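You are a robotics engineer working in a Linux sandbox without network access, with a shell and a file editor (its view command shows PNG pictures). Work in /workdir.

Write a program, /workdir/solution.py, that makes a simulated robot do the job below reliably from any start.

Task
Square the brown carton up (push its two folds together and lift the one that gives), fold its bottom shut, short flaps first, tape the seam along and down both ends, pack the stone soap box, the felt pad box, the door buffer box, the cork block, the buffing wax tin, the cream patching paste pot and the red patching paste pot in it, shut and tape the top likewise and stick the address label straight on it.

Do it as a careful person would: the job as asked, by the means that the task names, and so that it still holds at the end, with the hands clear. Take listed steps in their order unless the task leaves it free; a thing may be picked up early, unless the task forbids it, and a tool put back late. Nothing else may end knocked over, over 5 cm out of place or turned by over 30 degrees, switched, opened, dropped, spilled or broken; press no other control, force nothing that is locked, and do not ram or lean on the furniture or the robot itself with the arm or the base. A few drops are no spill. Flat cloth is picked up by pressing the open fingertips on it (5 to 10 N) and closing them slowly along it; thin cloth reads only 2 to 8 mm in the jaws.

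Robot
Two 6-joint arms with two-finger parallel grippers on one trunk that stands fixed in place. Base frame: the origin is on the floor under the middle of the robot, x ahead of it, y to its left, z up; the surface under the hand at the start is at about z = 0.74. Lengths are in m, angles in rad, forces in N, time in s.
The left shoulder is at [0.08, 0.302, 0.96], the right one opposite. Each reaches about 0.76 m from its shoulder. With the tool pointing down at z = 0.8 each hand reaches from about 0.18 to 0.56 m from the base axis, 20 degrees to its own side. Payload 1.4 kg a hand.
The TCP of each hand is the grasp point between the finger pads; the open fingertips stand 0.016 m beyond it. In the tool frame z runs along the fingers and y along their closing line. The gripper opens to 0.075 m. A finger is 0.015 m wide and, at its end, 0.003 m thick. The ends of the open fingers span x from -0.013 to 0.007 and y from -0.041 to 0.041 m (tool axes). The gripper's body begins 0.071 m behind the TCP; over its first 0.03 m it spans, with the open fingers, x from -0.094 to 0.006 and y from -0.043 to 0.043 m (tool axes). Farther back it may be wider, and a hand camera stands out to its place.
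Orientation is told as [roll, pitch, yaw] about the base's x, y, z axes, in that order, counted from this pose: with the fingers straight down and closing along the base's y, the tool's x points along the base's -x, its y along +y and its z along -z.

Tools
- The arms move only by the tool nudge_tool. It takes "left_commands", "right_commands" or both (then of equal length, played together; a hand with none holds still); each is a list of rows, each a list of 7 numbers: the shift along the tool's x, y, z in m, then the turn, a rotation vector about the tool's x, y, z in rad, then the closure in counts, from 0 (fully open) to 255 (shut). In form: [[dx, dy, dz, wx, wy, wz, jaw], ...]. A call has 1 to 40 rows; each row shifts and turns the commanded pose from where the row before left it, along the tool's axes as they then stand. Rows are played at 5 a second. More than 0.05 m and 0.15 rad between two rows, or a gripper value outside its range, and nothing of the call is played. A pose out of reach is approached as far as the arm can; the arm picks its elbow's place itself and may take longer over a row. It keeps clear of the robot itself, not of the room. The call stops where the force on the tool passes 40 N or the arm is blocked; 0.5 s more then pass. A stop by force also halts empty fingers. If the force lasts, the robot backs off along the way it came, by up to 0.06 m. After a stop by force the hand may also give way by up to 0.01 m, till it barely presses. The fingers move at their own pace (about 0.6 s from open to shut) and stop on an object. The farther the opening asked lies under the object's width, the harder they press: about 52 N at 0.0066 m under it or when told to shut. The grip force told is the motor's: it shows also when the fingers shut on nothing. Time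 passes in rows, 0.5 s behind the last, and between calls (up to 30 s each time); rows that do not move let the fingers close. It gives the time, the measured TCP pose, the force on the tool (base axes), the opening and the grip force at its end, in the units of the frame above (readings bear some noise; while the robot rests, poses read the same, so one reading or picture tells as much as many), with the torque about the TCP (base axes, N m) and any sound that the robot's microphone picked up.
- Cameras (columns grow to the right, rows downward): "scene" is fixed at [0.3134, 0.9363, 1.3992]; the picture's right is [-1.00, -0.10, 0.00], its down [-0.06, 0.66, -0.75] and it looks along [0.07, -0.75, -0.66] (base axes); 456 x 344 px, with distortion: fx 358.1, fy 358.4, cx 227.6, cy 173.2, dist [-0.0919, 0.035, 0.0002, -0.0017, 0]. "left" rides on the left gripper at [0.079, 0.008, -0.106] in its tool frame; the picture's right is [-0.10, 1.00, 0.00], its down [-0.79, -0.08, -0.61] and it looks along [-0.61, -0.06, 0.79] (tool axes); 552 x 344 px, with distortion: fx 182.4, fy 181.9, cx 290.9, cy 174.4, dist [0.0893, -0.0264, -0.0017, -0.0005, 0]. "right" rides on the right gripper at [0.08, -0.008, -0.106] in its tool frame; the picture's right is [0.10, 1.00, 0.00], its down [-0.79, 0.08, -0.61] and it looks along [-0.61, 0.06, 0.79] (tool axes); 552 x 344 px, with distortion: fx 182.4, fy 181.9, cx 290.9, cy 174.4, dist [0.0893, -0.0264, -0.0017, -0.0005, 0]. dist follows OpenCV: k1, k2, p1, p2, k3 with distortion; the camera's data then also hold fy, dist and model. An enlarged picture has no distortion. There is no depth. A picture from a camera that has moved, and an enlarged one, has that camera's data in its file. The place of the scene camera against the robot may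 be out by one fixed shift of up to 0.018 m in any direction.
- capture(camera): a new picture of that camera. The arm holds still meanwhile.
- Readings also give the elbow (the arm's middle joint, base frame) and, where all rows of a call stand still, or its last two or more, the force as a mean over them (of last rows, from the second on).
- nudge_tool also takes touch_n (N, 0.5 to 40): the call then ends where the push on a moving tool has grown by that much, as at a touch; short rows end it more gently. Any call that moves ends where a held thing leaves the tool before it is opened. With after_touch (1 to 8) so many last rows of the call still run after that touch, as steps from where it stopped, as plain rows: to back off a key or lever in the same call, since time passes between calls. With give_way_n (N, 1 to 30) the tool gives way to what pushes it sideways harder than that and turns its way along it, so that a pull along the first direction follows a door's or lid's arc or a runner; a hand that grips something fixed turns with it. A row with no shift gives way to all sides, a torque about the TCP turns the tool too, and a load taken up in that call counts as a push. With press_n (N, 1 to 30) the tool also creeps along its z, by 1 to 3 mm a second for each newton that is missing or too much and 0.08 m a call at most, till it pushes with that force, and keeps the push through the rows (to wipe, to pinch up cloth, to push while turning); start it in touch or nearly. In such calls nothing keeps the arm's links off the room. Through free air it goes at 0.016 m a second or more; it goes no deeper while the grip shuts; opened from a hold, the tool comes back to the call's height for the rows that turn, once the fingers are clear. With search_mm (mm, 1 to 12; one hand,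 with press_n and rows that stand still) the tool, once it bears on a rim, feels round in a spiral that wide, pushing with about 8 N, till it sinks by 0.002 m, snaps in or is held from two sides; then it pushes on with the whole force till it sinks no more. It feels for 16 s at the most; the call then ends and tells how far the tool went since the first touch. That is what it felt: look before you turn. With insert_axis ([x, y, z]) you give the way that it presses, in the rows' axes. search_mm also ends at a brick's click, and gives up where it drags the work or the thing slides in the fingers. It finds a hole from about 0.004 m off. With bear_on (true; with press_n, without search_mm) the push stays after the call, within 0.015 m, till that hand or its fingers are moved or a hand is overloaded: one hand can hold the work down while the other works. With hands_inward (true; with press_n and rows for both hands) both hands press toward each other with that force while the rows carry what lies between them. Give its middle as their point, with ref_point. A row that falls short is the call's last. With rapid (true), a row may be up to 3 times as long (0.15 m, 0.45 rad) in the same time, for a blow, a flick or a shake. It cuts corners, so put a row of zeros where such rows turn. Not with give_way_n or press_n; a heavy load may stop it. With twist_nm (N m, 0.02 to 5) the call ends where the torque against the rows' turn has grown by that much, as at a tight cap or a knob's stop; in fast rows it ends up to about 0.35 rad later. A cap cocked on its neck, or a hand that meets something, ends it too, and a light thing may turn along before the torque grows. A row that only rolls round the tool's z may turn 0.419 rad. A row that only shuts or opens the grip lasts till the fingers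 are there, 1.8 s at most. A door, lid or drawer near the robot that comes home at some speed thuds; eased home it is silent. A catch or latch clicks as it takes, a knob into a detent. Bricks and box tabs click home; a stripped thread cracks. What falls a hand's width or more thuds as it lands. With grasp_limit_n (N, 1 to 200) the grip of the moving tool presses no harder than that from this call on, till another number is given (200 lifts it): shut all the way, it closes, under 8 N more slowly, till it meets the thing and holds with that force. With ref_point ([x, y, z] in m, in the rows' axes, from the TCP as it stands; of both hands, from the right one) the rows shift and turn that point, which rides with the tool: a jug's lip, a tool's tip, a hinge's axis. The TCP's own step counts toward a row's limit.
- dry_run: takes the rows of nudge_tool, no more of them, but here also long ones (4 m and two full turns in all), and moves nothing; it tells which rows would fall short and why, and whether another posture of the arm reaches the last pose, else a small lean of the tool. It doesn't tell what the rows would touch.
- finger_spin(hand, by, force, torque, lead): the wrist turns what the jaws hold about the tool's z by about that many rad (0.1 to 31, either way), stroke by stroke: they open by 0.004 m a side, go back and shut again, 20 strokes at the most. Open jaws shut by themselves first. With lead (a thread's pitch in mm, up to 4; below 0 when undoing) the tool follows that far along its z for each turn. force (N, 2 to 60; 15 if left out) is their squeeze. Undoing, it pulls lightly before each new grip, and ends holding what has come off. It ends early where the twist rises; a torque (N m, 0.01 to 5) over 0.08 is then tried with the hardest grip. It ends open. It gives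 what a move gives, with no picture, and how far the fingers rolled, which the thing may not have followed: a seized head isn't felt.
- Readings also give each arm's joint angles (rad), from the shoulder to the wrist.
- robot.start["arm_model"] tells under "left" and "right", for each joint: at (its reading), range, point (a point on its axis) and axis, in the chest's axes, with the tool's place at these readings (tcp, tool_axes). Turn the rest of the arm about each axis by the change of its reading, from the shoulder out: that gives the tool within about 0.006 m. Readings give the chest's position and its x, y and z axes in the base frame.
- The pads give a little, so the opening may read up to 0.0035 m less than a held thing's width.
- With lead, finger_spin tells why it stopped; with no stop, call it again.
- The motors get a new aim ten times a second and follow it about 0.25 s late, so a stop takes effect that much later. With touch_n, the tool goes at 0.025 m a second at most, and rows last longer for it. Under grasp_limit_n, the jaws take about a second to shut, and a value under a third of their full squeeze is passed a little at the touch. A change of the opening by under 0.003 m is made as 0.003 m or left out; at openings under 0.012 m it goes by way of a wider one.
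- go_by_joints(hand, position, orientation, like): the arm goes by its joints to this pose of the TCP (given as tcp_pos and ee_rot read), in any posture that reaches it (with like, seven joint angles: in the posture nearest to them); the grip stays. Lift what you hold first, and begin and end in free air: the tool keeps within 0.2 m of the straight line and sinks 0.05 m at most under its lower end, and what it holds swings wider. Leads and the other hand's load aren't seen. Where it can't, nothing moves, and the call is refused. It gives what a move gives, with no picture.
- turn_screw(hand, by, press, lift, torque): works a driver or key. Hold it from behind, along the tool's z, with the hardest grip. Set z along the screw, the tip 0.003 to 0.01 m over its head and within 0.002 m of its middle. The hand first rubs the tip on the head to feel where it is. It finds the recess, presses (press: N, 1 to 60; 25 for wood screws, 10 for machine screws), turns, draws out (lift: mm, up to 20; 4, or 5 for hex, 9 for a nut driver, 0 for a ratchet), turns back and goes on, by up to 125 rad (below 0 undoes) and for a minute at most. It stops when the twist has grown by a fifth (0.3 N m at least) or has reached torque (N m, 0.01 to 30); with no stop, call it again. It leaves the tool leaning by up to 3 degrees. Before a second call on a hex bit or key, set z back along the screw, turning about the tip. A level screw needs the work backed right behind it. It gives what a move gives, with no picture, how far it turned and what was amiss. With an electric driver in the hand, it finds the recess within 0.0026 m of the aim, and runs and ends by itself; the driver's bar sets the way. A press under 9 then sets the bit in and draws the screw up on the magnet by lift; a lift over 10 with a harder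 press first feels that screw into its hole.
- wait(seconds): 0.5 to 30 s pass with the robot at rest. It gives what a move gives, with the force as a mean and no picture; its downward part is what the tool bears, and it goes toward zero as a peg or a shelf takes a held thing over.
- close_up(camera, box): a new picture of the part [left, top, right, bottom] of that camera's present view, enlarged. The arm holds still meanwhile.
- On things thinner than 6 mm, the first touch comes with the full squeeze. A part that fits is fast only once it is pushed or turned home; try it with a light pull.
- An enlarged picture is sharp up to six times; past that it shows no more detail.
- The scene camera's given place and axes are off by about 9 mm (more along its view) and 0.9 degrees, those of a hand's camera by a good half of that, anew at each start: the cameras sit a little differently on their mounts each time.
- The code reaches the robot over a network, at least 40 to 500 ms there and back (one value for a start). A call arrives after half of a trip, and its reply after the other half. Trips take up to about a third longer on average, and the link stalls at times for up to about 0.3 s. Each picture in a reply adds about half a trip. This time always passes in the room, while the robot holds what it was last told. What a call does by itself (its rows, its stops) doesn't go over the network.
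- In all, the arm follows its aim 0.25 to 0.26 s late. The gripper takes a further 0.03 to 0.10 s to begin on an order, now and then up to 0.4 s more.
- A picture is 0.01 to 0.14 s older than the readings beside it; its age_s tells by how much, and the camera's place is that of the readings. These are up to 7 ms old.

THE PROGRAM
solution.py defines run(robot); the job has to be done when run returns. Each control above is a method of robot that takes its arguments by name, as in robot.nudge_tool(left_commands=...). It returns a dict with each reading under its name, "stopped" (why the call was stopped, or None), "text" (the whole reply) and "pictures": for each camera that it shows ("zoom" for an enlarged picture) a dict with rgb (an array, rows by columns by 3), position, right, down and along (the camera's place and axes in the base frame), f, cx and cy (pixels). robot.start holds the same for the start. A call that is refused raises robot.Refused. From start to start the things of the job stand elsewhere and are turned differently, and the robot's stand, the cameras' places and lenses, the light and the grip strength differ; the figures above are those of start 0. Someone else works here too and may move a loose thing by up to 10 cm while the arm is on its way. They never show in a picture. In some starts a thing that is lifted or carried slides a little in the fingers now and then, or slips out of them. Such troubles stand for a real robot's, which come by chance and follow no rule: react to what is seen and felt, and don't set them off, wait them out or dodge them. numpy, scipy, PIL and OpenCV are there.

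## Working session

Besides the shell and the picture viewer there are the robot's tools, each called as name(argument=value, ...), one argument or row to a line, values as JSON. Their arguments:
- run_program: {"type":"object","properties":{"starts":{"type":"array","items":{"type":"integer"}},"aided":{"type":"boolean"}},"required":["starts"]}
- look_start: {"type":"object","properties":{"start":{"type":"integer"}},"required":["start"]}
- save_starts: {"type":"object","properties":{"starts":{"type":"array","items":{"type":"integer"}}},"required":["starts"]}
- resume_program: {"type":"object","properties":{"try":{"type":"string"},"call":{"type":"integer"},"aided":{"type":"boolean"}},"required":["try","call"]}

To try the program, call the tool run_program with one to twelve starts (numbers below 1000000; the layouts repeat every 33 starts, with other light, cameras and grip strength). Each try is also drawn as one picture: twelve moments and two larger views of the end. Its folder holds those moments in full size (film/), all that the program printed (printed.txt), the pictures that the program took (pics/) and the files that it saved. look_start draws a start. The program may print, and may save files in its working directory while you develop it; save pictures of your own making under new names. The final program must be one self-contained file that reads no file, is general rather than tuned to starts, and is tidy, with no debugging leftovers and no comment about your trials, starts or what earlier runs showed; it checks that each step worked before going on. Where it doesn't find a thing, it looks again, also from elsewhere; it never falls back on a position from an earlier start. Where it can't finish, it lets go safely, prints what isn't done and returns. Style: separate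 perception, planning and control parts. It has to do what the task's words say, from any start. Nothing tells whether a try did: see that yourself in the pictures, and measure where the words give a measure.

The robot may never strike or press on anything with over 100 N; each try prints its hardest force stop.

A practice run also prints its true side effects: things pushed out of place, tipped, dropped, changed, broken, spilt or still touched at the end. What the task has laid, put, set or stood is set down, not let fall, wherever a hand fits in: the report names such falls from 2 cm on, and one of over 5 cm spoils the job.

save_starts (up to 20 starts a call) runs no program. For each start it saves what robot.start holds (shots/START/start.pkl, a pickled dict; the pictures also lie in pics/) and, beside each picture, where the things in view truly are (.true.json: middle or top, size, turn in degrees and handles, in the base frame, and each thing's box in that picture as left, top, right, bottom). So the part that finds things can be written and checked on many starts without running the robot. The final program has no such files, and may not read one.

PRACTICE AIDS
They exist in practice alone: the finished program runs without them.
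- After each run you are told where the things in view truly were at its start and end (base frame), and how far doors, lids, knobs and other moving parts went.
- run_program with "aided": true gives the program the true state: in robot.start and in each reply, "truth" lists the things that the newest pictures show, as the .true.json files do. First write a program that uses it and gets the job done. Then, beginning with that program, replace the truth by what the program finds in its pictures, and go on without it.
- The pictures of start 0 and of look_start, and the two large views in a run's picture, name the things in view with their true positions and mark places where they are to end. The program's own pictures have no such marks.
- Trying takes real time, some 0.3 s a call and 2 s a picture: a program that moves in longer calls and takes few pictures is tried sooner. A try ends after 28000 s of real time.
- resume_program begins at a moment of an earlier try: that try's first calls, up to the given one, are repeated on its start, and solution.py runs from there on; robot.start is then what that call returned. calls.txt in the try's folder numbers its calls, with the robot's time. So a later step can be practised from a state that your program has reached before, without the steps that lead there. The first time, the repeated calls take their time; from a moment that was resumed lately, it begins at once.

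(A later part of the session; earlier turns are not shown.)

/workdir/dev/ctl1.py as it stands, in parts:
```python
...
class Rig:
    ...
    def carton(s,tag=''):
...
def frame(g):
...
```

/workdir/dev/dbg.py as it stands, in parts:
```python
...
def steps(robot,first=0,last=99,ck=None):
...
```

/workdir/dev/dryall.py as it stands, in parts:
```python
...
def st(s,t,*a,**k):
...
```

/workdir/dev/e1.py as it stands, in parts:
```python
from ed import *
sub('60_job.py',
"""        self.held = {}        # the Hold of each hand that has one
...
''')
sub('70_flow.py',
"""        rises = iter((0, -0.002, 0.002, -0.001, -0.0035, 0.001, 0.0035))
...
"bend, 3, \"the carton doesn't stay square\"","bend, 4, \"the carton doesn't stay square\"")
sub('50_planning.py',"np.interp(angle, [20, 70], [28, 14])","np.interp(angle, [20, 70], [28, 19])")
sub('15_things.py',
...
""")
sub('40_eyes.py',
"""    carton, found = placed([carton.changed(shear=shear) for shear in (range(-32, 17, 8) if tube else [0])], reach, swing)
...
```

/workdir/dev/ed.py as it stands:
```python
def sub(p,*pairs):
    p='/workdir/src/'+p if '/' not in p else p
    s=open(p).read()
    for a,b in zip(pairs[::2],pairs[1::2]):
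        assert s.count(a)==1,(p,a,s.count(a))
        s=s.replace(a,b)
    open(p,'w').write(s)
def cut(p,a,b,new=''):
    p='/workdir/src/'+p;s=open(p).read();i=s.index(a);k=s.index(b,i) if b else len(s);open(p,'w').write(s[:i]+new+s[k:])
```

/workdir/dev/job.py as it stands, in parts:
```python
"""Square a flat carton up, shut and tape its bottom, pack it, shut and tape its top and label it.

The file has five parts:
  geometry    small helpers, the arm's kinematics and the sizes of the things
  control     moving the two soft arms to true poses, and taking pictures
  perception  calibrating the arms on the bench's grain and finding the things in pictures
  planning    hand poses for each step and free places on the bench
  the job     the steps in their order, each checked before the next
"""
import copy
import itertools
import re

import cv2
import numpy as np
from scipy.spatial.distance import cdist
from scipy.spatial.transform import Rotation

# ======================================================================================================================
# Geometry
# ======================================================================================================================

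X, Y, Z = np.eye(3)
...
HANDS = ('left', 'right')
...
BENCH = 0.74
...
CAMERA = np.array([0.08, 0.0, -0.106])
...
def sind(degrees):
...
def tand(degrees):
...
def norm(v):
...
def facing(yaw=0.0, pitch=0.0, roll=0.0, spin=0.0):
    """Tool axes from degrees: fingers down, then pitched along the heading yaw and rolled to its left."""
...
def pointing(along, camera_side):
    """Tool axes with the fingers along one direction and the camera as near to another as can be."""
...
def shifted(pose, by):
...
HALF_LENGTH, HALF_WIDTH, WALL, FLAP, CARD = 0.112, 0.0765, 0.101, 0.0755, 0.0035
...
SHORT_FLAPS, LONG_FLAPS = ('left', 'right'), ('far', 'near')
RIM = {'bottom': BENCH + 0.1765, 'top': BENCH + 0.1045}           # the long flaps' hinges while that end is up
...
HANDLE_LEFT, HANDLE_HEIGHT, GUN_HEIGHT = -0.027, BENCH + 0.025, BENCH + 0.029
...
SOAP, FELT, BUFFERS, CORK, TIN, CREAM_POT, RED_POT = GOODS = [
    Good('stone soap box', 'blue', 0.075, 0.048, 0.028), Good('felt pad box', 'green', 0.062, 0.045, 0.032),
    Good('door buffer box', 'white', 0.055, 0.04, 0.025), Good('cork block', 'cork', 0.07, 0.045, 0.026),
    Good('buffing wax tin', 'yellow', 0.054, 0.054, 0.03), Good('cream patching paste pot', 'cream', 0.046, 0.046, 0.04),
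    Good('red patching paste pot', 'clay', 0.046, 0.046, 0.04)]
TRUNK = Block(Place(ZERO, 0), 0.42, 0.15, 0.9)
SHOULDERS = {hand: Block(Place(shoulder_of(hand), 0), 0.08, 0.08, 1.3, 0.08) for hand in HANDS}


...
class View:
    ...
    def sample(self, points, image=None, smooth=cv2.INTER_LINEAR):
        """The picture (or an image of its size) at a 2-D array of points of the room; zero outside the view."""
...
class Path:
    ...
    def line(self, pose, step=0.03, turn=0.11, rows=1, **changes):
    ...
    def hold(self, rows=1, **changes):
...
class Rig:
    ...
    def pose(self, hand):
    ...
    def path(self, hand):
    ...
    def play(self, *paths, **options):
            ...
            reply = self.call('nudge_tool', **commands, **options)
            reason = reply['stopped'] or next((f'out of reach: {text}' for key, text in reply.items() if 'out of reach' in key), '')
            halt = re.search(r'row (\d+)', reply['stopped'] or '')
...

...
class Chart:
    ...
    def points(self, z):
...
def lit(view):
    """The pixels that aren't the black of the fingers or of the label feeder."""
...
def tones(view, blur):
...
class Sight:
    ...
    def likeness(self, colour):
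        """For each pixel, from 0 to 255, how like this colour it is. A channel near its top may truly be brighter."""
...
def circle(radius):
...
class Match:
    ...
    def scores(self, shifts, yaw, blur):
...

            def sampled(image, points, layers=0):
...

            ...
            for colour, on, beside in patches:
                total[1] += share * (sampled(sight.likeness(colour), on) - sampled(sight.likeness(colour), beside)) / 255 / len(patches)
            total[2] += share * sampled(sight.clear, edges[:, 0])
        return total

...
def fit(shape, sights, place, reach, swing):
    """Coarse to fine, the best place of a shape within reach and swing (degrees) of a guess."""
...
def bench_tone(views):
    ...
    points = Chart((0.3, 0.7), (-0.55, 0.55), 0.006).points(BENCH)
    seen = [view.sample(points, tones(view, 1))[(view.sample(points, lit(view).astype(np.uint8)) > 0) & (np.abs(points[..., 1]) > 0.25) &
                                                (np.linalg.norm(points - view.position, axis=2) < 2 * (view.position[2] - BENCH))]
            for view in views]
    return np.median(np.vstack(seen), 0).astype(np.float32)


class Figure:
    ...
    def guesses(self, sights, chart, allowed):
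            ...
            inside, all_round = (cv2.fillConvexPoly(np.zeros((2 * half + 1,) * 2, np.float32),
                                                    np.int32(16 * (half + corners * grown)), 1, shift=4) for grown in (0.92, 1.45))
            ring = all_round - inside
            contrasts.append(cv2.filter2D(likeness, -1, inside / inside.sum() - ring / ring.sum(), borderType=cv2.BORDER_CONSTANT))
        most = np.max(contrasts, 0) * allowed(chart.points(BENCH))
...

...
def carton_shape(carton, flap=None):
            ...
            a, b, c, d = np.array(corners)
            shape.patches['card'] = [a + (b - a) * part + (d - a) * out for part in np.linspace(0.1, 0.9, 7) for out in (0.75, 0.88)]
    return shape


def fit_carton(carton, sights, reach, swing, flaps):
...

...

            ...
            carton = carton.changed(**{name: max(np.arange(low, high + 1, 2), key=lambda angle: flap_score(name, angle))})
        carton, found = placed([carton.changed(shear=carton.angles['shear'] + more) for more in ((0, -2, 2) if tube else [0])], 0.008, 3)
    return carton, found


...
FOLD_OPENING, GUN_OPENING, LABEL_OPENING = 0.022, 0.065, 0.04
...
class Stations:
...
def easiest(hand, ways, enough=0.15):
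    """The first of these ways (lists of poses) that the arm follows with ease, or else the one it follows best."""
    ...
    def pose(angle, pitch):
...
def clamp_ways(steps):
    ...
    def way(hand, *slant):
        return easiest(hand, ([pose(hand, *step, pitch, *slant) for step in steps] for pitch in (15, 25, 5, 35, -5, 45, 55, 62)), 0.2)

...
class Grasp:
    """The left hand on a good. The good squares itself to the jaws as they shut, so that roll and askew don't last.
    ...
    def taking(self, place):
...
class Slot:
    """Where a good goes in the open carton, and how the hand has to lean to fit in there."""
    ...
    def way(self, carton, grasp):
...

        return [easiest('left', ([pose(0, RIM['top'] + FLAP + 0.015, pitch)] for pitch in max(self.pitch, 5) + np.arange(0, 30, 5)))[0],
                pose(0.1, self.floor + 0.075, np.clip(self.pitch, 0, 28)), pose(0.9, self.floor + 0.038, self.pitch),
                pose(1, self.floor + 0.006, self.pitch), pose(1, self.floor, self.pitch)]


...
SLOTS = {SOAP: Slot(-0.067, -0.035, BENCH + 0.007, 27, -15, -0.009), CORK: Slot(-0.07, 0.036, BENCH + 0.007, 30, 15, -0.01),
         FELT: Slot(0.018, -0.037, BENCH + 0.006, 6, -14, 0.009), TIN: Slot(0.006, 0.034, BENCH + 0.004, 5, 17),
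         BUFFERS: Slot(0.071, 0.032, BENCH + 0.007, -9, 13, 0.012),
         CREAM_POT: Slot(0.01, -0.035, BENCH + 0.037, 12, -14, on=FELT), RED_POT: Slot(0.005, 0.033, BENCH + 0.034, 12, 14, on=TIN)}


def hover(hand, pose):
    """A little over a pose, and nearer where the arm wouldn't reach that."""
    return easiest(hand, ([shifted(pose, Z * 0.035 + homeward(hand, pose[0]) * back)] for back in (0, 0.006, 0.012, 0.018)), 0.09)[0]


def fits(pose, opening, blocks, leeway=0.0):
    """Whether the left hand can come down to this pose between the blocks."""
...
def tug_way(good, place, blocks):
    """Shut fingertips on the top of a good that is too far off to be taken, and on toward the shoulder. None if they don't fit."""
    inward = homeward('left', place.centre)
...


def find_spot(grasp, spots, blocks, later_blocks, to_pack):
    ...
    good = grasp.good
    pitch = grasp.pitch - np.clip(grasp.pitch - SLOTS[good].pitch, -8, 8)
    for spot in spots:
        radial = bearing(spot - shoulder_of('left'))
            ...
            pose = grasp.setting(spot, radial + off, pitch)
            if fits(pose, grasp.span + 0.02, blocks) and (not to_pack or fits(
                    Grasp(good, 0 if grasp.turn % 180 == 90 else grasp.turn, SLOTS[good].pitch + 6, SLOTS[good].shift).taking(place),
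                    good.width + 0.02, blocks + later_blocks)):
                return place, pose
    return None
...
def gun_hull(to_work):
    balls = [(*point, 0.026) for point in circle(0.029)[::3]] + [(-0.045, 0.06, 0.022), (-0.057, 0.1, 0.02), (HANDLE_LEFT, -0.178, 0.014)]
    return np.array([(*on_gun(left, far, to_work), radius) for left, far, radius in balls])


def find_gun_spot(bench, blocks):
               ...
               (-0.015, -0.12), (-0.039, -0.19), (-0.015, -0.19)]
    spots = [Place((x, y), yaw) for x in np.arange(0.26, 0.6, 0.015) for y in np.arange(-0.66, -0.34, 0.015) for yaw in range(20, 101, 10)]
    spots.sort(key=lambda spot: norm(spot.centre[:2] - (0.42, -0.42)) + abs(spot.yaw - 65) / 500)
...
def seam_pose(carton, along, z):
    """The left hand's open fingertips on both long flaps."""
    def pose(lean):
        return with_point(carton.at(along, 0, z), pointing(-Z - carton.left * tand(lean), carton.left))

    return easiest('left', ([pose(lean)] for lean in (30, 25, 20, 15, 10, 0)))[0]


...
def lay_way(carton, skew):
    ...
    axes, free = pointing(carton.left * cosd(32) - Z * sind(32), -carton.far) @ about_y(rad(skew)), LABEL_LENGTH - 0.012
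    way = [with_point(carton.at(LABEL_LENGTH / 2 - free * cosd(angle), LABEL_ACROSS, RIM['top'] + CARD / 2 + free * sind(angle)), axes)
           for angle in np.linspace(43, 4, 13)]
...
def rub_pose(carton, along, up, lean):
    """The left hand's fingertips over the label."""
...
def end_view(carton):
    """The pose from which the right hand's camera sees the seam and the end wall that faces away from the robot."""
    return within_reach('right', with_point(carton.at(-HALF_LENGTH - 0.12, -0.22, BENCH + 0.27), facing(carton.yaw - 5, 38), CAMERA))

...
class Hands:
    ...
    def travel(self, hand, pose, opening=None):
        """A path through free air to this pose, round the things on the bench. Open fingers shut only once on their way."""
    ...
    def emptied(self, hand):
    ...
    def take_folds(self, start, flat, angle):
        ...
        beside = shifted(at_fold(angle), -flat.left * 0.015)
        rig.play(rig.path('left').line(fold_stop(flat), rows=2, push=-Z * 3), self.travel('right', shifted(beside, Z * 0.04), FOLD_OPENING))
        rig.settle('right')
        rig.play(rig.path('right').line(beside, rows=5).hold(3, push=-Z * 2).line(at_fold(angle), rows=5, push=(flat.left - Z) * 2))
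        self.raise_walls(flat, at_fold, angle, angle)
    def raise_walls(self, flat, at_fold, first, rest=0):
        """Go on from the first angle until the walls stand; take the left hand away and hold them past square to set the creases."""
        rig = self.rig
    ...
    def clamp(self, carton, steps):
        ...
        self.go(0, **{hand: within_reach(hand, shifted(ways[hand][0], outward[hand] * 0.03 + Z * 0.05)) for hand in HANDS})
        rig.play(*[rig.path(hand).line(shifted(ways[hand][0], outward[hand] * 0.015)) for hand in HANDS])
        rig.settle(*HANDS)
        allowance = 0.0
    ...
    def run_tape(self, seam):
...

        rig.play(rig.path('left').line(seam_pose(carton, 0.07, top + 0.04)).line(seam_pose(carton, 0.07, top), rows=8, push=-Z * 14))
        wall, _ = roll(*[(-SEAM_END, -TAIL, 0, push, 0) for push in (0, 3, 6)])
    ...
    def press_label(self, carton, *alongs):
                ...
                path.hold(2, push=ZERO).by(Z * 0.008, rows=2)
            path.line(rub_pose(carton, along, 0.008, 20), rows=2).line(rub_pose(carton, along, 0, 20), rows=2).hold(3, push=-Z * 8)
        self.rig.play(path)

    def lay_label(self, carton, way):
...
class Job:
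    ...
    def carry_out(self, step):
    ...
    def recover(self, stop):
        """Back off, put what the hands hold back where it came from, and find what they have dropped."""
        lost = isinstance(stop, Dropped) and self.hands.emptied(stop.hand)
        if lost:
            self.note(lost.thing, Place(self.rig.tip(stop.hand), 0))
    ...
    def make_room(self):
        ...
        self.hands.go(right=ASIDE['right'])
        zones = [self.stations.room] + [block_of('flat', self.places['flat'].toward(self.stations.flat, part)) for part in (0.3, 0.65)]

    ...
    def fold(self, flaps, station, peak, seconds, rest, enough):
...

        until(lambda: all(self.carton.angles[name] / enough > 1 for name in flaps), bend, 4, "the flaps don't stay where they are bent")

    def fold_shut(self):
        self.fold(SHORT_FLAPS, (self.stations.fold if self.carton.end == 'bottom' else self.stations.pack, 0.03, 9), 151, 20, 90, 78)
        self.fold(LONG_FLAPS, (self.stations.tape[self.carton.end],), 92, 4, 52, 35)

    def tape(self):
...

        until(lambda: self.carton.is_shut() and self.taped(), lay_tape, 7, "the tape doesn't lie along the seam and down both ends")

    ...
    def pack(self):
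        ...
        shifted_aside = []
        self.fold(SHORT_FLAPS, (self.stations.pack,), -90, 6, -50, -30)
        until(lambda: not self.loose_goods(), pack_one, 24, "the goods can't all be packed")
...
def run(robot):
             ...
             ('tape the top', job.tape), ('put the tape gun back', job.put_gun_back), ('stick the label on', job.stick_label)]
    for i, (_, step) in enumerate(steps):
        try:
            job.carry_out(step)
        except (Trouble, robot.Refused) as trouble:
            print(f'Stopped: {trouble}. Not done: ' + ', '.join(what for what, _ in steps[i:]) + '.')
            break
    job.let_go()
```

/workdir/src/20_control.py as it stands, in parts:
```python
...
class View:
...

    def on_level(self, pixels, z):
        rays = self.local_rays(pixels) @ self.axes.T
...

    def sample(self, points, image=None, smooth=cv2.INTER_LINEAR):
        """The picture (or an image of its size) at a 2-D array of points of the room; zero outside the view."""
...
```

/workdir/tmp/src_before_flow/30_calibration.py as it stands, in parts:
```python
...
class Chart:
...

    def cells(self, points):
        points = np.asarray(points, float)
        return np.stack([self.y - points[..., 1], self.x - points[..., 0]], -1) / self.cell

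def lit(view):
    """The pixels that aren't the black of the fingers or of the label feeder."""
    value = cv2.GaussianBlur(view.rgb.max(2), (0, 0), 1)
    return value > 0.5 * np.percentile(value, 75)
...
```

```bash
cd /workdir/dev; cp job.py /tmp/job_before.py; cat > /tmp/wrap.py <<'EOF'
import glob,re,ast
from ed import *
sub('50_planning.py','"""Shut fingertips on the top of a good that is too far off to be taken, and on toward the shoulder. None if they don\'t fit."""',
    '"""Shut fingertips on a good that is too far off to be taken, and on toward the shoulder. None if they don\'t fit."""')
sub('60_job.py','"""Go on from the first angle until the walls stand; take the left hand away and hold them past square to set the creases."""',
    '"""Go on until the walls stand; then take the left hand away, and hold them past square to set the creases."""')
sub('40_eyes.py','''                total[1] += share * (sampled(sight.likeness(colour), on) - sampled(sight.likeness(colour), beside)) / 255 / len(patches)
''','''                likeness = sight.likeness(colour)
                total[1] += share * (sampled(likeness, on) - sampled(likeness, beside)) / 255 / len(patches)
''','''    seen = [view.sample(points, tones(view, 1))[(view.sample(points, lit(view).astype(np.uint8)) > 0) & (np.abs(points[..., 1]) > 0.25) &
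                                                (np.linalg.norm(points - view.position, axis=2) < 2 * (view.position[2] - BENCH))]
            for view in views]
''','''    seen = []
    for view in views:
        near = np.linalg.norm(points - view.position, axis=2) < 2 * (view.position[2] - BENCH)
        bright = view.sample(points, lit(view).astype(np.uint8)) > 0
        seen.append(view.sample(points, tones(view, 1))[near & bright & (np.abs(points[..., 1]) > 0.25)])
''')
sub('50_planning.py','''    balls = [(*point, 0.026) for point in circle(0.029)[::3]] + [(-0.045, 0.06, 0.022), (-0.057, 0.1, 0.02), (HANDLE_LEFT, -0.178, 0.014)]
''','''    balls = [(*point, 0.026) for point in circle(0.029)[::3]]
    balls += [(-0.045, 0.06, 0.022), (-0.057, 0.1, 0.02), (HANDLE_LEFT, -0.178, 0.014)]
''','''        return [easiest('left', ([pose(0, RIM['top'] + FLAP + 0.015, pitch)] for pitch in max(self.pitch, 5) + np.arange(0, 30, 5)))[0],
                pose(0.1,''','''        over = ([pose(0, RIM['top'] + FLAP + 0.015, pitch)] for pitch in max(self.pitch, 5) + np.arange(0, 30, 5))
        return [easiest('left', over)[0], pose(0.1,''','''np.clip(self.pitch, 0, 28)), pose(0.9, self.floor + 0.038, self.pitch),
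                pose(1, self.floor + 0.006''','''np.clip(self.pitch, 0, 28)),
                pose(0.9, self.floor + 0.038, self.pitch), pose(1, self.floor + 0.006''',
'''            if fits(pose, grasp.span + 0.02, blocks) and (not to_pack or fits(
                    Grasp(good, 0 if grasp.turn % 180 == 90 else grasp.turn, SLOTS[good].pitch + 6, SLOTS[good].shift).taking(place),
                    good.width + 0.02, blocks + later_blocks)):
''','''            if fits(pose, grasp.span + 0.02, blocks) and (
                    not to_pack or fits(packing.taking(place), good.width + 0.02, blocks + later_blocks)):
''','''    pitch = grasp.pitch - np.clip(grasp.pitch - SLOTS[good].pitch, -8, 8)
''','''    packing = Grasp(good, 0 if grasp.turn % 180 == 90 else grasp.turn, SLOTS[good].pitch + 6, SLOTS[good].shift)
    pitch = grasp.pitch - np.clip(grasp.pitch - SLOTS[good].pitch, -8, 8)
''','''         CREAM_POT: Slot(0.01, -0.035, BENCH + 0.037, 12, -14, on=FELT), RED''','''         CREAM_POT: Slot(0.01, -0.035, BENCH + 0.037, 12, -14, on=FELT),
         RED''')
sub('70_flow.py','''        self.fold(SHORT_FLAPS, (self.stations.fold if self.carton.end == 'bottom' else self.stations.pack, 0.03, 9), 151, 20, 90, 78)
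        self.fold(LONG_FLAPS, (self.stations.tape[self.carton.end],), 92, 4, 52, 35)
''','''        place = self.stations.fold if self.carton.end == 'bottom' else self.stations.pack
        self.fold(SHORT_FLAPS, (place, 0.03, 9), peak=151, seconds=20, rest=90, enough=78)
        self.fold(LONG_FLAPS, (self.stations.tape[self.carton.end],), peak=92, seconds=4, rest=52, enough=35)
''',"self.fold(SHORT_FLAPS, (self.stations.pack,), -90, 6, -50, -30)","self.fold(SHORT_FLAPS, (self.stations.pack,), peak=-90, seconds=6, rest=-50, enough=-30)",
'''        lost = isinstance(stop, Dropped) and self.hands.emptied(stop.hand)
''','''        print(f'Recovering at {self.rig.reply["clock"]:.0f} s: {str(stop).split(";")[0]}.')
        lost = isinstance(stop, Dropped) and self.hands.emptied(stop.hand)
''','''    for i, (_, step) in enumerate(steps):
        try:
            job.carry_out(step)
        except (Trouble, robot.Refused) as trouble:
            print(f'Stopped: {trouble}. Not done: ' + ', '.join(what for what, _ in steps[i:]) + '.')
            break
''','''    for i, (name, step) in enumerate(steps):
        try:
            job.carry_out(step)
        except Exception as trouble:          # whatever it is, the hands still have to let go
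            print(f'Stopped: {trouble}. Not done: ' + ', '.join(left for left, _ in steps[i:]) + '.')
            break
        print(f'Done at {job.rig.reply["clock"]:.0f} s: {name}.')
''')
BR=[('20_control.py',"for key, text in reply.items() if 'out of reach' in key"),('40_eyes.py','for grown in (0.92, 1.45))'),('40_eyes.py','borderType=cv2.BORDER_CONSTANT))'),
('40_eyes.py','for part in np.linspace(0.1, 0.9, 7) for out'),('40_eyes.py','for more in ((0, -2, 2) if tube'),('50_planning.py','for pitch in (15, 25, 5, 35, -5'),
('50_planning.py','for back in (0, 0.006, 0.012, 0.018))'),('50_planning.py','for yaw in range(20, 101, 10)]'),('50_planning.py',"RIM['top'] + CARD / 2 + free * sind(angle)), axes)"),
('50_planning.py',"pointing(-Z - carton.left * tand(lean), carton.left))\n\n\ndef view_pose"),('50_planning.py','facing(carton.yaw - 5, 38), CAMERA))'),
('60_job.py',"self.travel('right', shifted(beside, Z * 0.04), FOLD_OPENING))"),('60_job.py','.line(at_fold(angle), rows=5, push=(flat.left - Z) * 2))'),
('60_job.py','for hand in HANDS}\n        if not short'),('60_job.py','.line(seam_pose(carton, 0.07, top), rows=8'),
('70_flow.py','for part in (0.3, 0.65)]'),('70_flow.py','"the flaps don\'t stay where they are bent")'),('70_flow.py','"the tape doesn\'t lie along'),
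('70_flow.py',"for hand in HANDS]\n        return min(max(tape")]
for f,key in BR:
    s=open('/workdir/src/'+f).read();assert s.count(key)==1,(f,key,s.count(key))
    i=s.index(key);st=[];q=None;k=s.rfind('\n    def ',0,i);k=max(k,s.rfind('\ndef ',0,i));ls=s.rfind('\n',0,i)
    while s[s.rfind('\n',0,ls)+1:ls].rstrip().endswith((',','(','[')): ls=s.rfind('\n',0,ls)
    for p in range(ls,i):
        c=s[p]
        if q:
            if c==q:q=None
        elif c in '\'"': q=c
        elif c in '([{': st.append(p)
        elif c in ')]}': st.pop()
    col=st[-1]-s.rfind('\n',0,st[-1])
    s=s[:i].rstrip(' ')+'\n'+' '*col+s[i:];open('/workdir/src/'+f,'w').write(s)
sub('60_job.py',"""            path.line(rub_pose(carton, along, 0.008, 20), rows=2).line(rub_pose(carton, along, 0, 20), rows=2).hold(3, push=-Z * 8)
""","""            path.line(rub_pose(carton, along, 0.008, 20), rows=2).line(rub_pose(carton, along, 0, 20), rows=2)
            path.hold(3, push=-Z * 8)
""")
open('/workdir/src/00_head.py','w').write('''"""Square a flat carton up, shut and tape its bottom, pack it, shut and tape its top and label it.

The file has five parts:
  geometry    small helpers, the arm's kinematics and the sizes of the things
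  control     moving the two soft arms to true poses, and taking pictures
  perception  calibrating the arms on the bench's grain and finding the things in pictures
  planning    hand poses for each step and free places on the bench
  the job     the single moves, and the steps in their order, each checked before the next

Lengths are in m and forces in N. Angles are in degrees, except those of joints and rotation vectors. A pose is the
TCP's position and a matrix of the tool's axes, both in the base frame.
"""
import copy
import itertools
import re

import cv2
import numpy as np
from scipy.spatial.distance import cdist
from scipy.spatial.transform import Rotation

''')
EOF
PYTHONPATH=.:$PYTHONPATH python3 /tmp/wrap.py && python3 build.py final; awk 'length>130 {print FNR": "$0}' job.py; diff /tmp/job_before.py job.py | grep '^>' | cut -c1-140; python3 - <<'EOF'
import ast,builtins,collections
src=open('/workdir/solution.py').read();t=ast.parse(src)
names=collections.Counter(n.id for n in ast.walk(t) if isinstance(n,ast.Name) and isinstance(n.ctx,ast.Load))
attrs=collections.Counter(n.attr for n in ast.walk(t) if isinstance(n,ast.Attribute) and isinstance(n.ctx,ast.Load))
top=[]
for n in t.body:
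    if isinstance(n,(ast.FunctionDef,ast.ClassDef)): top.append(n.name)
    if isinstance(n,ast.Assign): top+= [x.id for tg in n.targets for x in ast.walk(tg) if isinstance(x,ast.Name)]
print('unused top',[n for n in top if not names[n]])
print('unused methods',[f.name for c in t.body if isinstance(c,ast.ClassDef) for f in c.body if isinstance(f,ast.FunctionDef) and not attrs[f.name] and not f.name.startswith('__')])
print('unused attrs',{n.attr for n in ast.walk(t) if isinstance(n,ast.Attribute) and isinstance(n.ctx,ast.Store) and not attrs[n.attr]})
stored={n.id for n in ast.walk(t) if isinstance(n,ast.Name) and isinstance(n.ctx,ast.Store)}|{a.arg for n in ast.walk(t) if isinstance(n,ast.arguments) for a in n.args+n.kwonlyargs+[x for x in (n.vararg,n.kwarg) if x]}|{n.name for n in ast.walk(t) if isinstance(n,(ast.FunctionDef,ast.ClassDef,ast.ExceptHandler))}
print('undefined',[n for n in names if n not in stored and not hasattr(builtins,n)])
EOF
PYTHONPATH=.:$PYTHONPATH timeout 100 python3 dryall.py 3 2>&1 | tail -5
```

```text
1674:                 pose(0.9, self.floor + 0.038, self.pitch), pose(1, self.floor + 0.006, self.pitch), pose(1, self.floor, self.pitch)]
>   the job     the single moves, and the steps in their order, each checked before the next
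> 
> Lengths are in m and forces in N. Angles are in degrees, except those of joints and rotation vectors. A pose is the
> TCP's position and a matrix of the tool's axes, both in the base frame.
>             reason = reply['stopped'] or next((f'out of reach: {text}'
>                                                for key, text in reply.items() if 'out of reach' in key), '')
>                 likeness = sight.likeness(colour)
>                 total[1] += share * (sampled(likeness, on) - sampled(likeness, beside)) / 255 / len(patches)
>     seen = []
>     for view in views:
>         near = np.linalg.norm(points - view.position, axis=2) < 2 * (view.position[2] - BENCH)
>         bright = view.sample(points, lit(view).astype(np.uint8)) > 0
>         seen.append(view.sample(points, tones(view, 1))[near & bright & (np.abs(points[..., 1]) > 0.25)])
>                                                     np.int32(16 * (half + corners * grown)), 1, shift=4)
>                                  for grown in (0.92, 1.45))
>             contrasts.append(cv2.filter2D(likeness, -1, inside / inside.sum() - ring / ring.sum(),
>                                           borderType=cv2.BORDER_CONSTANT))
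>             shape.patches['card'] = [a + (b - a) * part + (d - a) * out
>                                      for part in np.linspace(0.1, 0.9, 7) for out in (0.75, 0.88)]
>         carton, found = placed([carton.changed(shear=carton.angles['shear'] + more)
>                                 for more in ((0, -2, 2) if tube else [0])], 0.008, 3)
>         return easiest(hand, ([pose(hand, *step, pitch, *slant) for step in steps]
>                               for pitch in (15, 25, 5, 35, -5, 45, 55, 62)), 0.2)
>         over = ([pose(0, RIM['top'] + FLAP + 0.015, pitch)] for pitch in max(self.pitch, 5) + np.arange(0, 30, 5))
>         return [easiest('left', over)[0], pose(0.1, self.floor + 0.075, np.clip(self.pitch, 0, 28)),
>                 pose(0.9, self.floor + 0.038, self.pitch), pose(1, self.floor + 0.006, self.pitch), pose(1, self.floor, self.pitch)]
>          CREAM_POT: Slot(0.01, -0.035, BENCH + 0.037, 12, -14, on=FELT),
>          RED_POT: Slot(0.005, 0.033, BENCH + 0.034, 12, 14, on=TIN)}
>     return easiest(hand, ([shifted(pose, Z * 0.035 + homeward(hand, pose[0]) * back)]
>                           for back in (0, 0.006, 0.012, 0.018)), 0.09)[0]
>     """Shut fingertips on a good that is too far off to be taken, and on toward the shoulder. None if they don't fit."""
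>     packing = Grasp(good, 0 if grasp.turn % 180 == 90 else grasp.turn, SLOTS[good].pitch + 6, SLOTS[good].shift)
>             if fits(pose, grasp.span + 0.02, blocks) and (
>                     not to_pack or fits(packing.taking(place), good.width + 0.02, blocks + later_blocks)):
>     balls = [(*point, 0.026) for point in circle(0.029)[::3]]
>     balls += [(-0.045, 0.06, 0.022), (-0.057, 0.1, 0.02), (HANDLE_LEFT, -0.178, 0.014)]
>     spots = [Place((x, y), yaw) for x in np.arange(0.26, 0.6, 0.015) for y in np.arange(-0.66, -0.34, 0.015)
>              for yaw in range(20, 101, 10)]
>     way = [with_point(carton.at(LABEL_LENGTH / 2 - free * cosd(angle), LABEL_ACROSS,
>                                 RIM['top'] + CARD / 2 + free * sind(angle)), axes)
>     return with_point(carton.at(along, LABEL_ACROSS, RIM['top'] + CARD / 2 + up),
>                       pointing(-Z - carton.left * tand(lean), carton.left))
>     return within_reach('right', with_point(carton.at(-HALF_LENGTH - 0.12, -0.22, BENCH + 0.27),
>                                             facing(carton.yaw - 5, 38), CAMERA))
>         rig.play(rig.path('left').line(fold_stop(flat), rows=2, push=-Z * 3),
>                  self.travel('right', shifted(beside, Z * 0.04), FOLD_OPENING))
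>         rig.play(rig.path('right').line(beside, rows=5).hold(3, push=-Z * 2)
>                  .line(at_fold(angle), rows=5, push=(flat.left - Z) * 2))
>         """Go on until the walls stand; then take the left hand away, and hold them past square to set the creases."""
>         flaps = {hand: Flap(hand, carton.place, RIM[carton.end], short, min(rests) if peak > 0 else max(rests), peak)
>                  for hand in HANDS}
>         rig.play(rig.path('left').line(seam_pose(carton, 0.07, top + 0.04))
>                  .line(seam_pose(carton, 0.07, top), rows=8, push=-Z * 14))
>             path.line(rub_pose(carton, along, 0.008, 20), rows=2).line(rub_pose(carton, along, 0, 20), rows=2)
>             path.hold(3, push=-Z * 8)
>         print(f'Recovering at {self.rig.reply["clock"]:.0f} s: {str(stop).split(";")[0]}.')
>         zones = [self.stations.room] + [block_of('flat', self.places['flat'].toward(self.stations.flat, part))
>                                         for part in (0.3, 0.65)]
>         until(lambda: all(self.carton.angles[name] / enough > 1 for name in flaps), bend, 4,
>               "the flaps don't stay where they are bent")
>         place = self.stations.fold if self.carton.end == 'bottom' else self.stations.pack
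>         self.fold(SHORT_FLAPS, (place, 0.03, 9), peak=151, seconds=20, rest=90, enough=78)
>         self.fold(LONG_FLAPS, (self.stations.tape[self.carton.end],), peak=92, seconds=4, rest=52, enough=35)
>         until(lambda: self.carton.is_shut() and self.taped(), lay_tape, 7,
>               "the tape doesn't lie along the seam and down both ends")
>         left, right = [self.eyes.look(hand, carton.place.at(0.05 * SIDE[hand], 0, RIM[carton.end] - 0.02), 0.16)
>                        for hand in HANDS]
>         self.fold(SHORT_FLAPS, (self.stations.pack,), peak=-90, seconds=6, rest=-50, enough=-30)
>     for i, (name, step) in enumerate(steps):
>         except Exception as trouble:          # whatever it is, the hands still have to let go
>             print(f'Stopped: {trouble}. Not done: ' + ', '.join(left for left, _ in steps[i:]) + '.')
>         print(f'Done at {job.rig.reply["clock"]:.0f} s: {name}.')
unused top ['run']
unused methods ['on_level', 'cells']
unused attrs set()
undefined ['np', 'cv2', 'cdist', 'itertools', 'copy', 'Rotation', 're']
3  818s cpu6 (305,-375,40.0) {'lift_good:2144 q3': 0.03, 'roll:2207 hands': 0.008, 'roll:2207 body': 0.0, 'press_label:2250 hands': -0.013}
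```

```bash
cd /workdir/dev; cat > /tmp/e.py <<'EOF'
from ed import *
cut('20_control.py','    def on_level(','    def sample(','')
cut('30_calibration.py','\n    def cells(','\n\ndef lit(','')
sub('50_planning.py','''        return [easiest('left', over)[0], pose(0.1, self.floor + 0.075, np.clip(self.pitch, 0, 28)),
                pose(0.9, self.floor + 0.038, self.pitch), pose(1, self.floor + 0.006, self.pitch), pose(1, self.floor, self.pitch)]''',
'''        return [easiest('left', over)[0], pose(0.1, self.floor + 0.075, np.clip(self.pitch, 0, 28)),
                *(pose(part, self.floor + up, self.pitch) for part, up in ((0.9, 0.038), (1, 0.006), (1, 0)))]''')
EOF
PYTHONPATH=.:$PYTHONPATH python3 /tmp/e.py && python3 build.py final; sed -n 8,28p ../src/30_calibration.py; PYTHONPATH=.:$PYTHONPATH timeout 100 python3 dryall.py 14 2>&1 | tail -2; cp ../solution.py /workdir/dev/final_v1.py
```

```text
class Chart:
    """A level grid for pictures seen from straight above: rows run toward the robot, columns to its right."""

    def __init__(self, xs, ys, cell):
        self.x, self.y, self.cell = xs[1], ys[1], cell
        self.shape = int((xs[1] - xs[0]) / cell), int((ys[1] - ys[0]) / cell)

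    def place(self, column, row, z):
        return np.stack(np.broadcast_arrays(self.x - row * self.cell, self.y - column * self.cell, z), -1)

    def points(self, z):
        rows, columns = np.indices(self.shape)
        return self.place(columns, rows, z)


def lit(view):
    """The pixels that aren't the black of the fingers or of the label feeder."""
    value = cv2.GaussianBlur(view.rgb.max(2), (0, 0), 1)
    return value > 0.5 * np.percentile(value, 75)

14  803s cpu5 (395,-390,60.0) {'roll:2199 hands': 0.008, 'roll:2199 body': 0.0, 'press_label:2242 hands': -0.013}
```

run_program(
  starts=[146,147,148,149,150,151,152,153,154,155,156,157],
)

```text
start 146: the program ran to its end; ended at 1152 s after 494 calls; force stops 0; side effects: none; picture: runs/128_start146/film.png
truly, at the start (base frame, m): brown carton middle [0.416, 0.008, 0.742], turned -86.0 degrees; stone soap box middle [0.458, 0.207, 0.754], turned -143.0 degrees; brown carton inside top [0.371, 0.005, 0.818], turned -86.0 degrees; felt pad box middle [0.376, 0.342, 0.756], turned 88.0 degrees; door buffer box middle [0.389, 0.46, 0.752], turned 7.0 degrees; cork block middle [0.643, 0.377, 0.753], turned 131.0 degrees; buffing wax tin middle [0.332, 0.223, 0.755], turned -14.0 degrees; patching paste pot middle [0.568, 0.281, 0.76], turned 72.0 degrees; patching paste pot middle [0.689, 0.23, 0.76], turned 105.0 degrees; address label middle [0.51, -0.506, 0.815], turned -109.0 degrees; brown carton front bottom flap middle [0.327, 0.001, 0.742], turned to 0.0 degrees (shut 90.0, open 0.0); brown carton left bottom flap middle [0.328, 0.037, 0.748], turned to 0.0 degrees (shut 90.0, open 0.0); brown carton back bottom flap middle [0.338, -0.148, 0.751], turned to 0.0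 degrees (shut 90.0, open 0.0); brown carton left wall middle [0.413, 0.043, 0.748], turned to 2.0 degrees (shut 90.0, open 0.0); brown carton back wall middle [0.426, -0.142, 0.751], turned to 178.0 degrees (shut 90.0, open 0.0); brown carton left top flap middle [0.498, 0.049, 0.748], turned to 0.0 degrees (shut 90.0, open 0.0)
truly, at the end (base frame, m): brown carton middle [0.519, 0.075, 0.792], turned -88.0 degrees; stone soap box middle [0.409, 0.005, 0.761], turned 86.0 degrees; brown carton inside top [0.442, 0.072, 0.748], turned -88.0 degrees; felt pad box middle [0.403, 0.082, 0.762], turned -86.0 degrees; door buffer box middle [0.471, 0.141, 0.76], turned -90.0 degrees; cork block middle [0.484, 0.01, 0.76], turned 13.0 degrees; buffing wax tin middle [0.476, 0.08, 0.758], turned -84.0 degrees; patching paste pot middle [0.402, 0.076, 0.797], turned -15.0 degrees; patching paste pot middle [0.474, 0.078, 0.793], turned 32.0 degrees; address label middle [0.406, 0.072, 0.845], turned 3.0 degrees; brown carton left wall middle [0.438, 0.181, 0.792], turned to 87.4 degrees (shut 90.0, open 0.0); red tape gun middle [0.456, -0.322, 0.769], turned 6.0 degrees; brown carton back top flap middle [0.404, 0.064, 0.843], turned to 90.1 degrees (shut 90.0, open 0.0); brown carton front top flap middle [0.48, 0.074, 0.843], turned to 90.2 degrees (shut 90.0, open 0.0); brown carton left bottom flap middle [0.441, 0.143, 0.745], turned to 89.7 degrees (shut 90.0, open 0.0); brown carton back wall middle [0.365, 0.063, 0.792], turned to 92.6 degrees (shut 90.0, open 0.0)
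truly, parts that move: brown carton front bottom flap turns from 90 (shut) to 0 (open) degrees: 0 at the start, 0 to 90.4 on the way, 90 at the end; brown carton left bottom flap turns from 90 (shut) to 0 (open) degrees: 0 at the start, 0 to 154.3 on the way, 89.7 at the end; brown carton back bottom flap turns from 90 (shut) to 0 (open) degrees: 0 at the start, 0 to 90.4 on the way, 90 at the end; brown carton left wall turns from 90 (shut) to 0 (open) degrees: 2 at the start, 2 to 135 on the way, 87.4 at the end; brown carton back wall turns from 90 (shut) to 0 (open) degrees: 178 at the start, 45 to 178 on the way, 92.6 at the end; brown carton left top flap turns from 90 (shut) to 0 (open) degrees: 0 at the start, -88.3 to 150.8 on the way, 91.4 at the end; brown carton back top flap turns from 90 (shut) to 0 (open) degrees: 0 at the start, 0 to 90.4 on the way, 90.1 at the end; brown carton right bottom flap turns from 90 (shut) to 0 (open) degrees: -0 at the start, -0 to 154 on the way, 89.7 at the end
Done at 66 s: find the things.
Done at 190 s: make room.
Done at 255 s: square the carton up.
Done at 281 s: stand it up.
Done at 389 s: fold its bottom shut.
Done at 489 s: tape the bottom.
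Done at 536 s: turn it over.
Done at 819 s: pack it.
Done at 927 s: fold its top shut.
Done at 1028 s: tape the top.
Done at 1070 s: put the tape gun back.
Done at 1145 s: stick the label on.

start 147: the program ran to its end; ended at 1289 s after 521 calls; force stops 0; side effects: none; picture: runs/128_start147/film.png
truly, at the start (base frame, m): brown carton middle [0.471, 0.033, 0.742], turned -67.0 degrees; stone soap box middle [0.48, 0.288, 0.754], turned 6.0 degrees; brown carton inside top [0.43, 0.016, 0.818], turned -67.0 degrees; felt pad box middle [0.577, 0.37, 0.756], turned -134.0 degrees; door buffer box middle [0.661, 0.269, 0.752], turned -103.0 degrees; cork block middle [0.632, 0.138, 0.753], turned 106.0 degrees; buffing wax tin middle [0.326, 0.229, 0.755], turned -162.0 degrees; patching paste pot middle [0.582, 0.222, 0.76], turned 12.0 degrees; patching paste pot middle [0.418, 0.201, 0.76], turned 74.0 degrees; address label middle [0.518, -0.518, 0.815], turned -94.0 degrees; brown carton left bottom flap middle [0.379, 0.033, 0.748], turned to 0.0 degrees (shut 90.0, open 0.0); brown carton front bottom flap middle [0.389, -0.001, 0.742], turned to 0.0 degrees (shut 90.0, open 0.0); brown carton left wall middle [0.457, 0.066, 0.748], turned to 2.0 degrees (shut 90.0, open 0.0); brown carton back bottom flap middle [0.447, -0.139, 0.751], turned to 0.0 degrees (shut 90.0, open 0.0); brown carton back wall middle [0.529, -0.105, 0.751], turned to 178.0 degrees (shut 90.0, open 0.0); brown carton left top flap middle [0.535, 0.099, 0.748], turned to 0.0 degrees (shut 90.0, open 0.0)
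truly, at the end (base frame, m): brown carton middle [0.503, 0.073, 0.792], turned -88.0 degrees; stone soap box middle [0.393, 0.004, 0.761], turned -94.0 degrees; brown carton inside top [0.426, 0.071, 0.748], turned -88.0 degrees; felt pad box middle [0.386, 0.084, 0.762], turned 89.0 degrees; door buffer box middle [0.457, 0.14, 0.76], turned -90.0 degrees; cork block middle [0.469, 0.004, 0.76], turned 11.0 degrees; buffing wax tin middle [0.465, 0.077, 0.758], turned 130.0 degrees; patching paste pot middle [0.385, 0.07, 0.797], turned -74.0 degrees; patching paste pot middle [0.46, 0.077, 0.793], turned 1.0 degrees; address label middle [0.388, 0.069, 0.845], turned 3.0 degrees; brown carton left wall middle [0.423, 0.18, 0.792], turned to 87.4 degrees (shut 90.0, open 0.0); brown carton back top flap middle [0.388, 0.064, 0.843], turned to 90.3 degrees (shut 90.0, open 0.0); red tape gun middle [0.51, -0.371, 0.769], turned 7.0 degrees; brown carton front top flap middle [0.465, 0.072, 0.843], turned to 90.2 degrees (shut 90.0, open 0.0); brown carton left bottom flap middle [0.426, 0.142, 0.745], turned to 89.7 degrees (shut 90.0, open 0.0); brown carton back wall middle [0.349, 0.063, 0.792], turned to 92.6 degrees (shut 90.0, open 0.0)
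truly, parts that move: brown carton left bottom flap turns from 90 (shut) to 0 (open) degrees: 0 at the start, 0 to 154.7 on the way, 89.7 at the end; brown carton front bottom flap turns from 90 (shut) to 0 (open) degrees: 0 at the start, 0 to 90.4 on the way, 90 at the end; brown carton left wall turns from 90 (shut) to 0 (open) degrees: 2 at the start, 2 to 135 on the way, 87.4 at the end; brown carton back bottom flap turns from 90 (shut) to 0 (open) degrees: 0 at the start, 0 to 90.4 on the way, 90 at the end; brown carton back wall turns from 90 (shut) to 0 (open) degrees: 178 at the start, 45 to 178 on the way, 92.6 at the end; brown carton left top flap turns from 90 (shut) to 0 (open) degrees: 0 at the start, -88.9 to 150.8 on the way, 91.5 at the end; brown carton right bottom flap turns from 90 (shut) to 0 (open) degrees: -0 at the start, -0 to 153.5 on the way, 89.7 at the end; brown carton front top flap turns from 90 (shut) to 0 (open) degrees: 0 at the start, 0 to 90.4 on the way, 90.2 at the end
Done at 76 s: find the things.
Done at 272 s: make room.
Done at 352 s: square the carton up.
Done at 385 s: stand it up.
Done at 497 s: fold its bottom shut.
Done at 603 s: tape the bottom.
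Done at 652 s: turn it over.
Done at 937 s: pack it.
Done at 1051 s: fold its top shut.
Done at 1157 s: tape the top.
Done at 1205 s: put the tape gun back.
Done at 1280 s: stick the label on.

start 148: the program ran to its end; ended at 134 s after 66 calls; force stops 0; side effects: none; picture: runs/128_start148/film.png
truly, at the start (base frame, m): brown carton middle [0.303, 0.145, 0.742], turned -89.0 degrees; stone soap box middle [0.44, 0.48, 0.754], turned 20.0 degrees; brown carton inside top [0.258, 0.144, 0.818], turned -89.0 degrees; felt pad box middle [0.552, 0.476, 0.756], turned 111.0 degrees; door buffer box middle [0.438, 0.384, 0.752], turned -170.0 degrees; cork block middle [0.341, 0.526, 0.753], turned 36.0 degrees; buffing wax tin middle [0.345, 0.356, 0.755], turned -159.0 degrees; patching paste pot middle [0.623, 0.335, 0.76], turned -117.0 degrees; patching paste pot middle [0.571, 0.22, 0.76], turned -13.0 degrees; address label middle [0.517, -0.384, 0.815], turned -82.0 degrees; brown carton back wall middle [0.307, -0.005, 0.751], turned to 178.0 degrees (shut 90.0, open 0.0); brown carton back bottom flap middle [0.218, -0.007, 0.751], turned to 0.0 degrees (shut 90.0, open 0.0); brown carton back top flap middle [0.395, -0.003, 0.751], turned to 0.0 degrees (shut 90.0, open 0.0); brown carton front bottom flap middle [0.214, 0.143, 0.742], turned to 0.0 degrees (shut 90.0, open 0.0); brown carton left wall middle [0.302, 0.18, 0.748], turned to 2.0 degrees (shut 90.0, open 0.0); brown carton left bottom flap middle [0.217, 0.178, 0.748], turned to 0.0 degrees (shut 90.0, open 0.0)
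truly, at the end (base frame, m): brown carton middle [0.303, 0.145, 0.742], turned -89.0 degrees; stone soap box middle [0.44, 0.48, 0.754], turned 20.0 degrees; brown carton inside top [0.258, 0.144, 0.818], turned -89.0 degrees; felt pad box middle [0.552, 0.476, 0.756], turned 111.0 degrees; door buffer box middle [0.438, 0.384, 0.752], turned -170.0 degrees; cork block middle [0.341, 0.526, 0.753], turned 36.0 degrees; buffing wax tin middle [0.345, 0.356, 0.755], turned -159.0 degrees; patching paste pot middle [0.623, 0.335, 0.76], turned -117.0 degrees; patching paste pot middle [0.571, 0.22, 0.76], turned -13.0 degrees; address label middle [0.517, -0.384, 0.815], turned -82.0 degrees; red tape gun middle [0.404, -0.219, 0.769], turned 7.0 degrees; label feeder middle [0.542, -0.38, 0.777], turned -82.0 degrees; brown carton left top flap middle [0.387, 0.182, 0.748], turned to 0.0 degrees (shut 90.0, open 0.0); brown carton left wall middle [0.302, 0.18, 0.748], turned to 2.0 degrees (shut 90.0, open 0.0); brown carton front top flap middle [0.392, 0.147, 0.742], turned to 0.0 degrees (shut 90.0, open 0.0); brown carton left bottom flap middle [0.217, 0.178, 0.748], turned to 0.0 degrees (shut 90.0, open 0.0)
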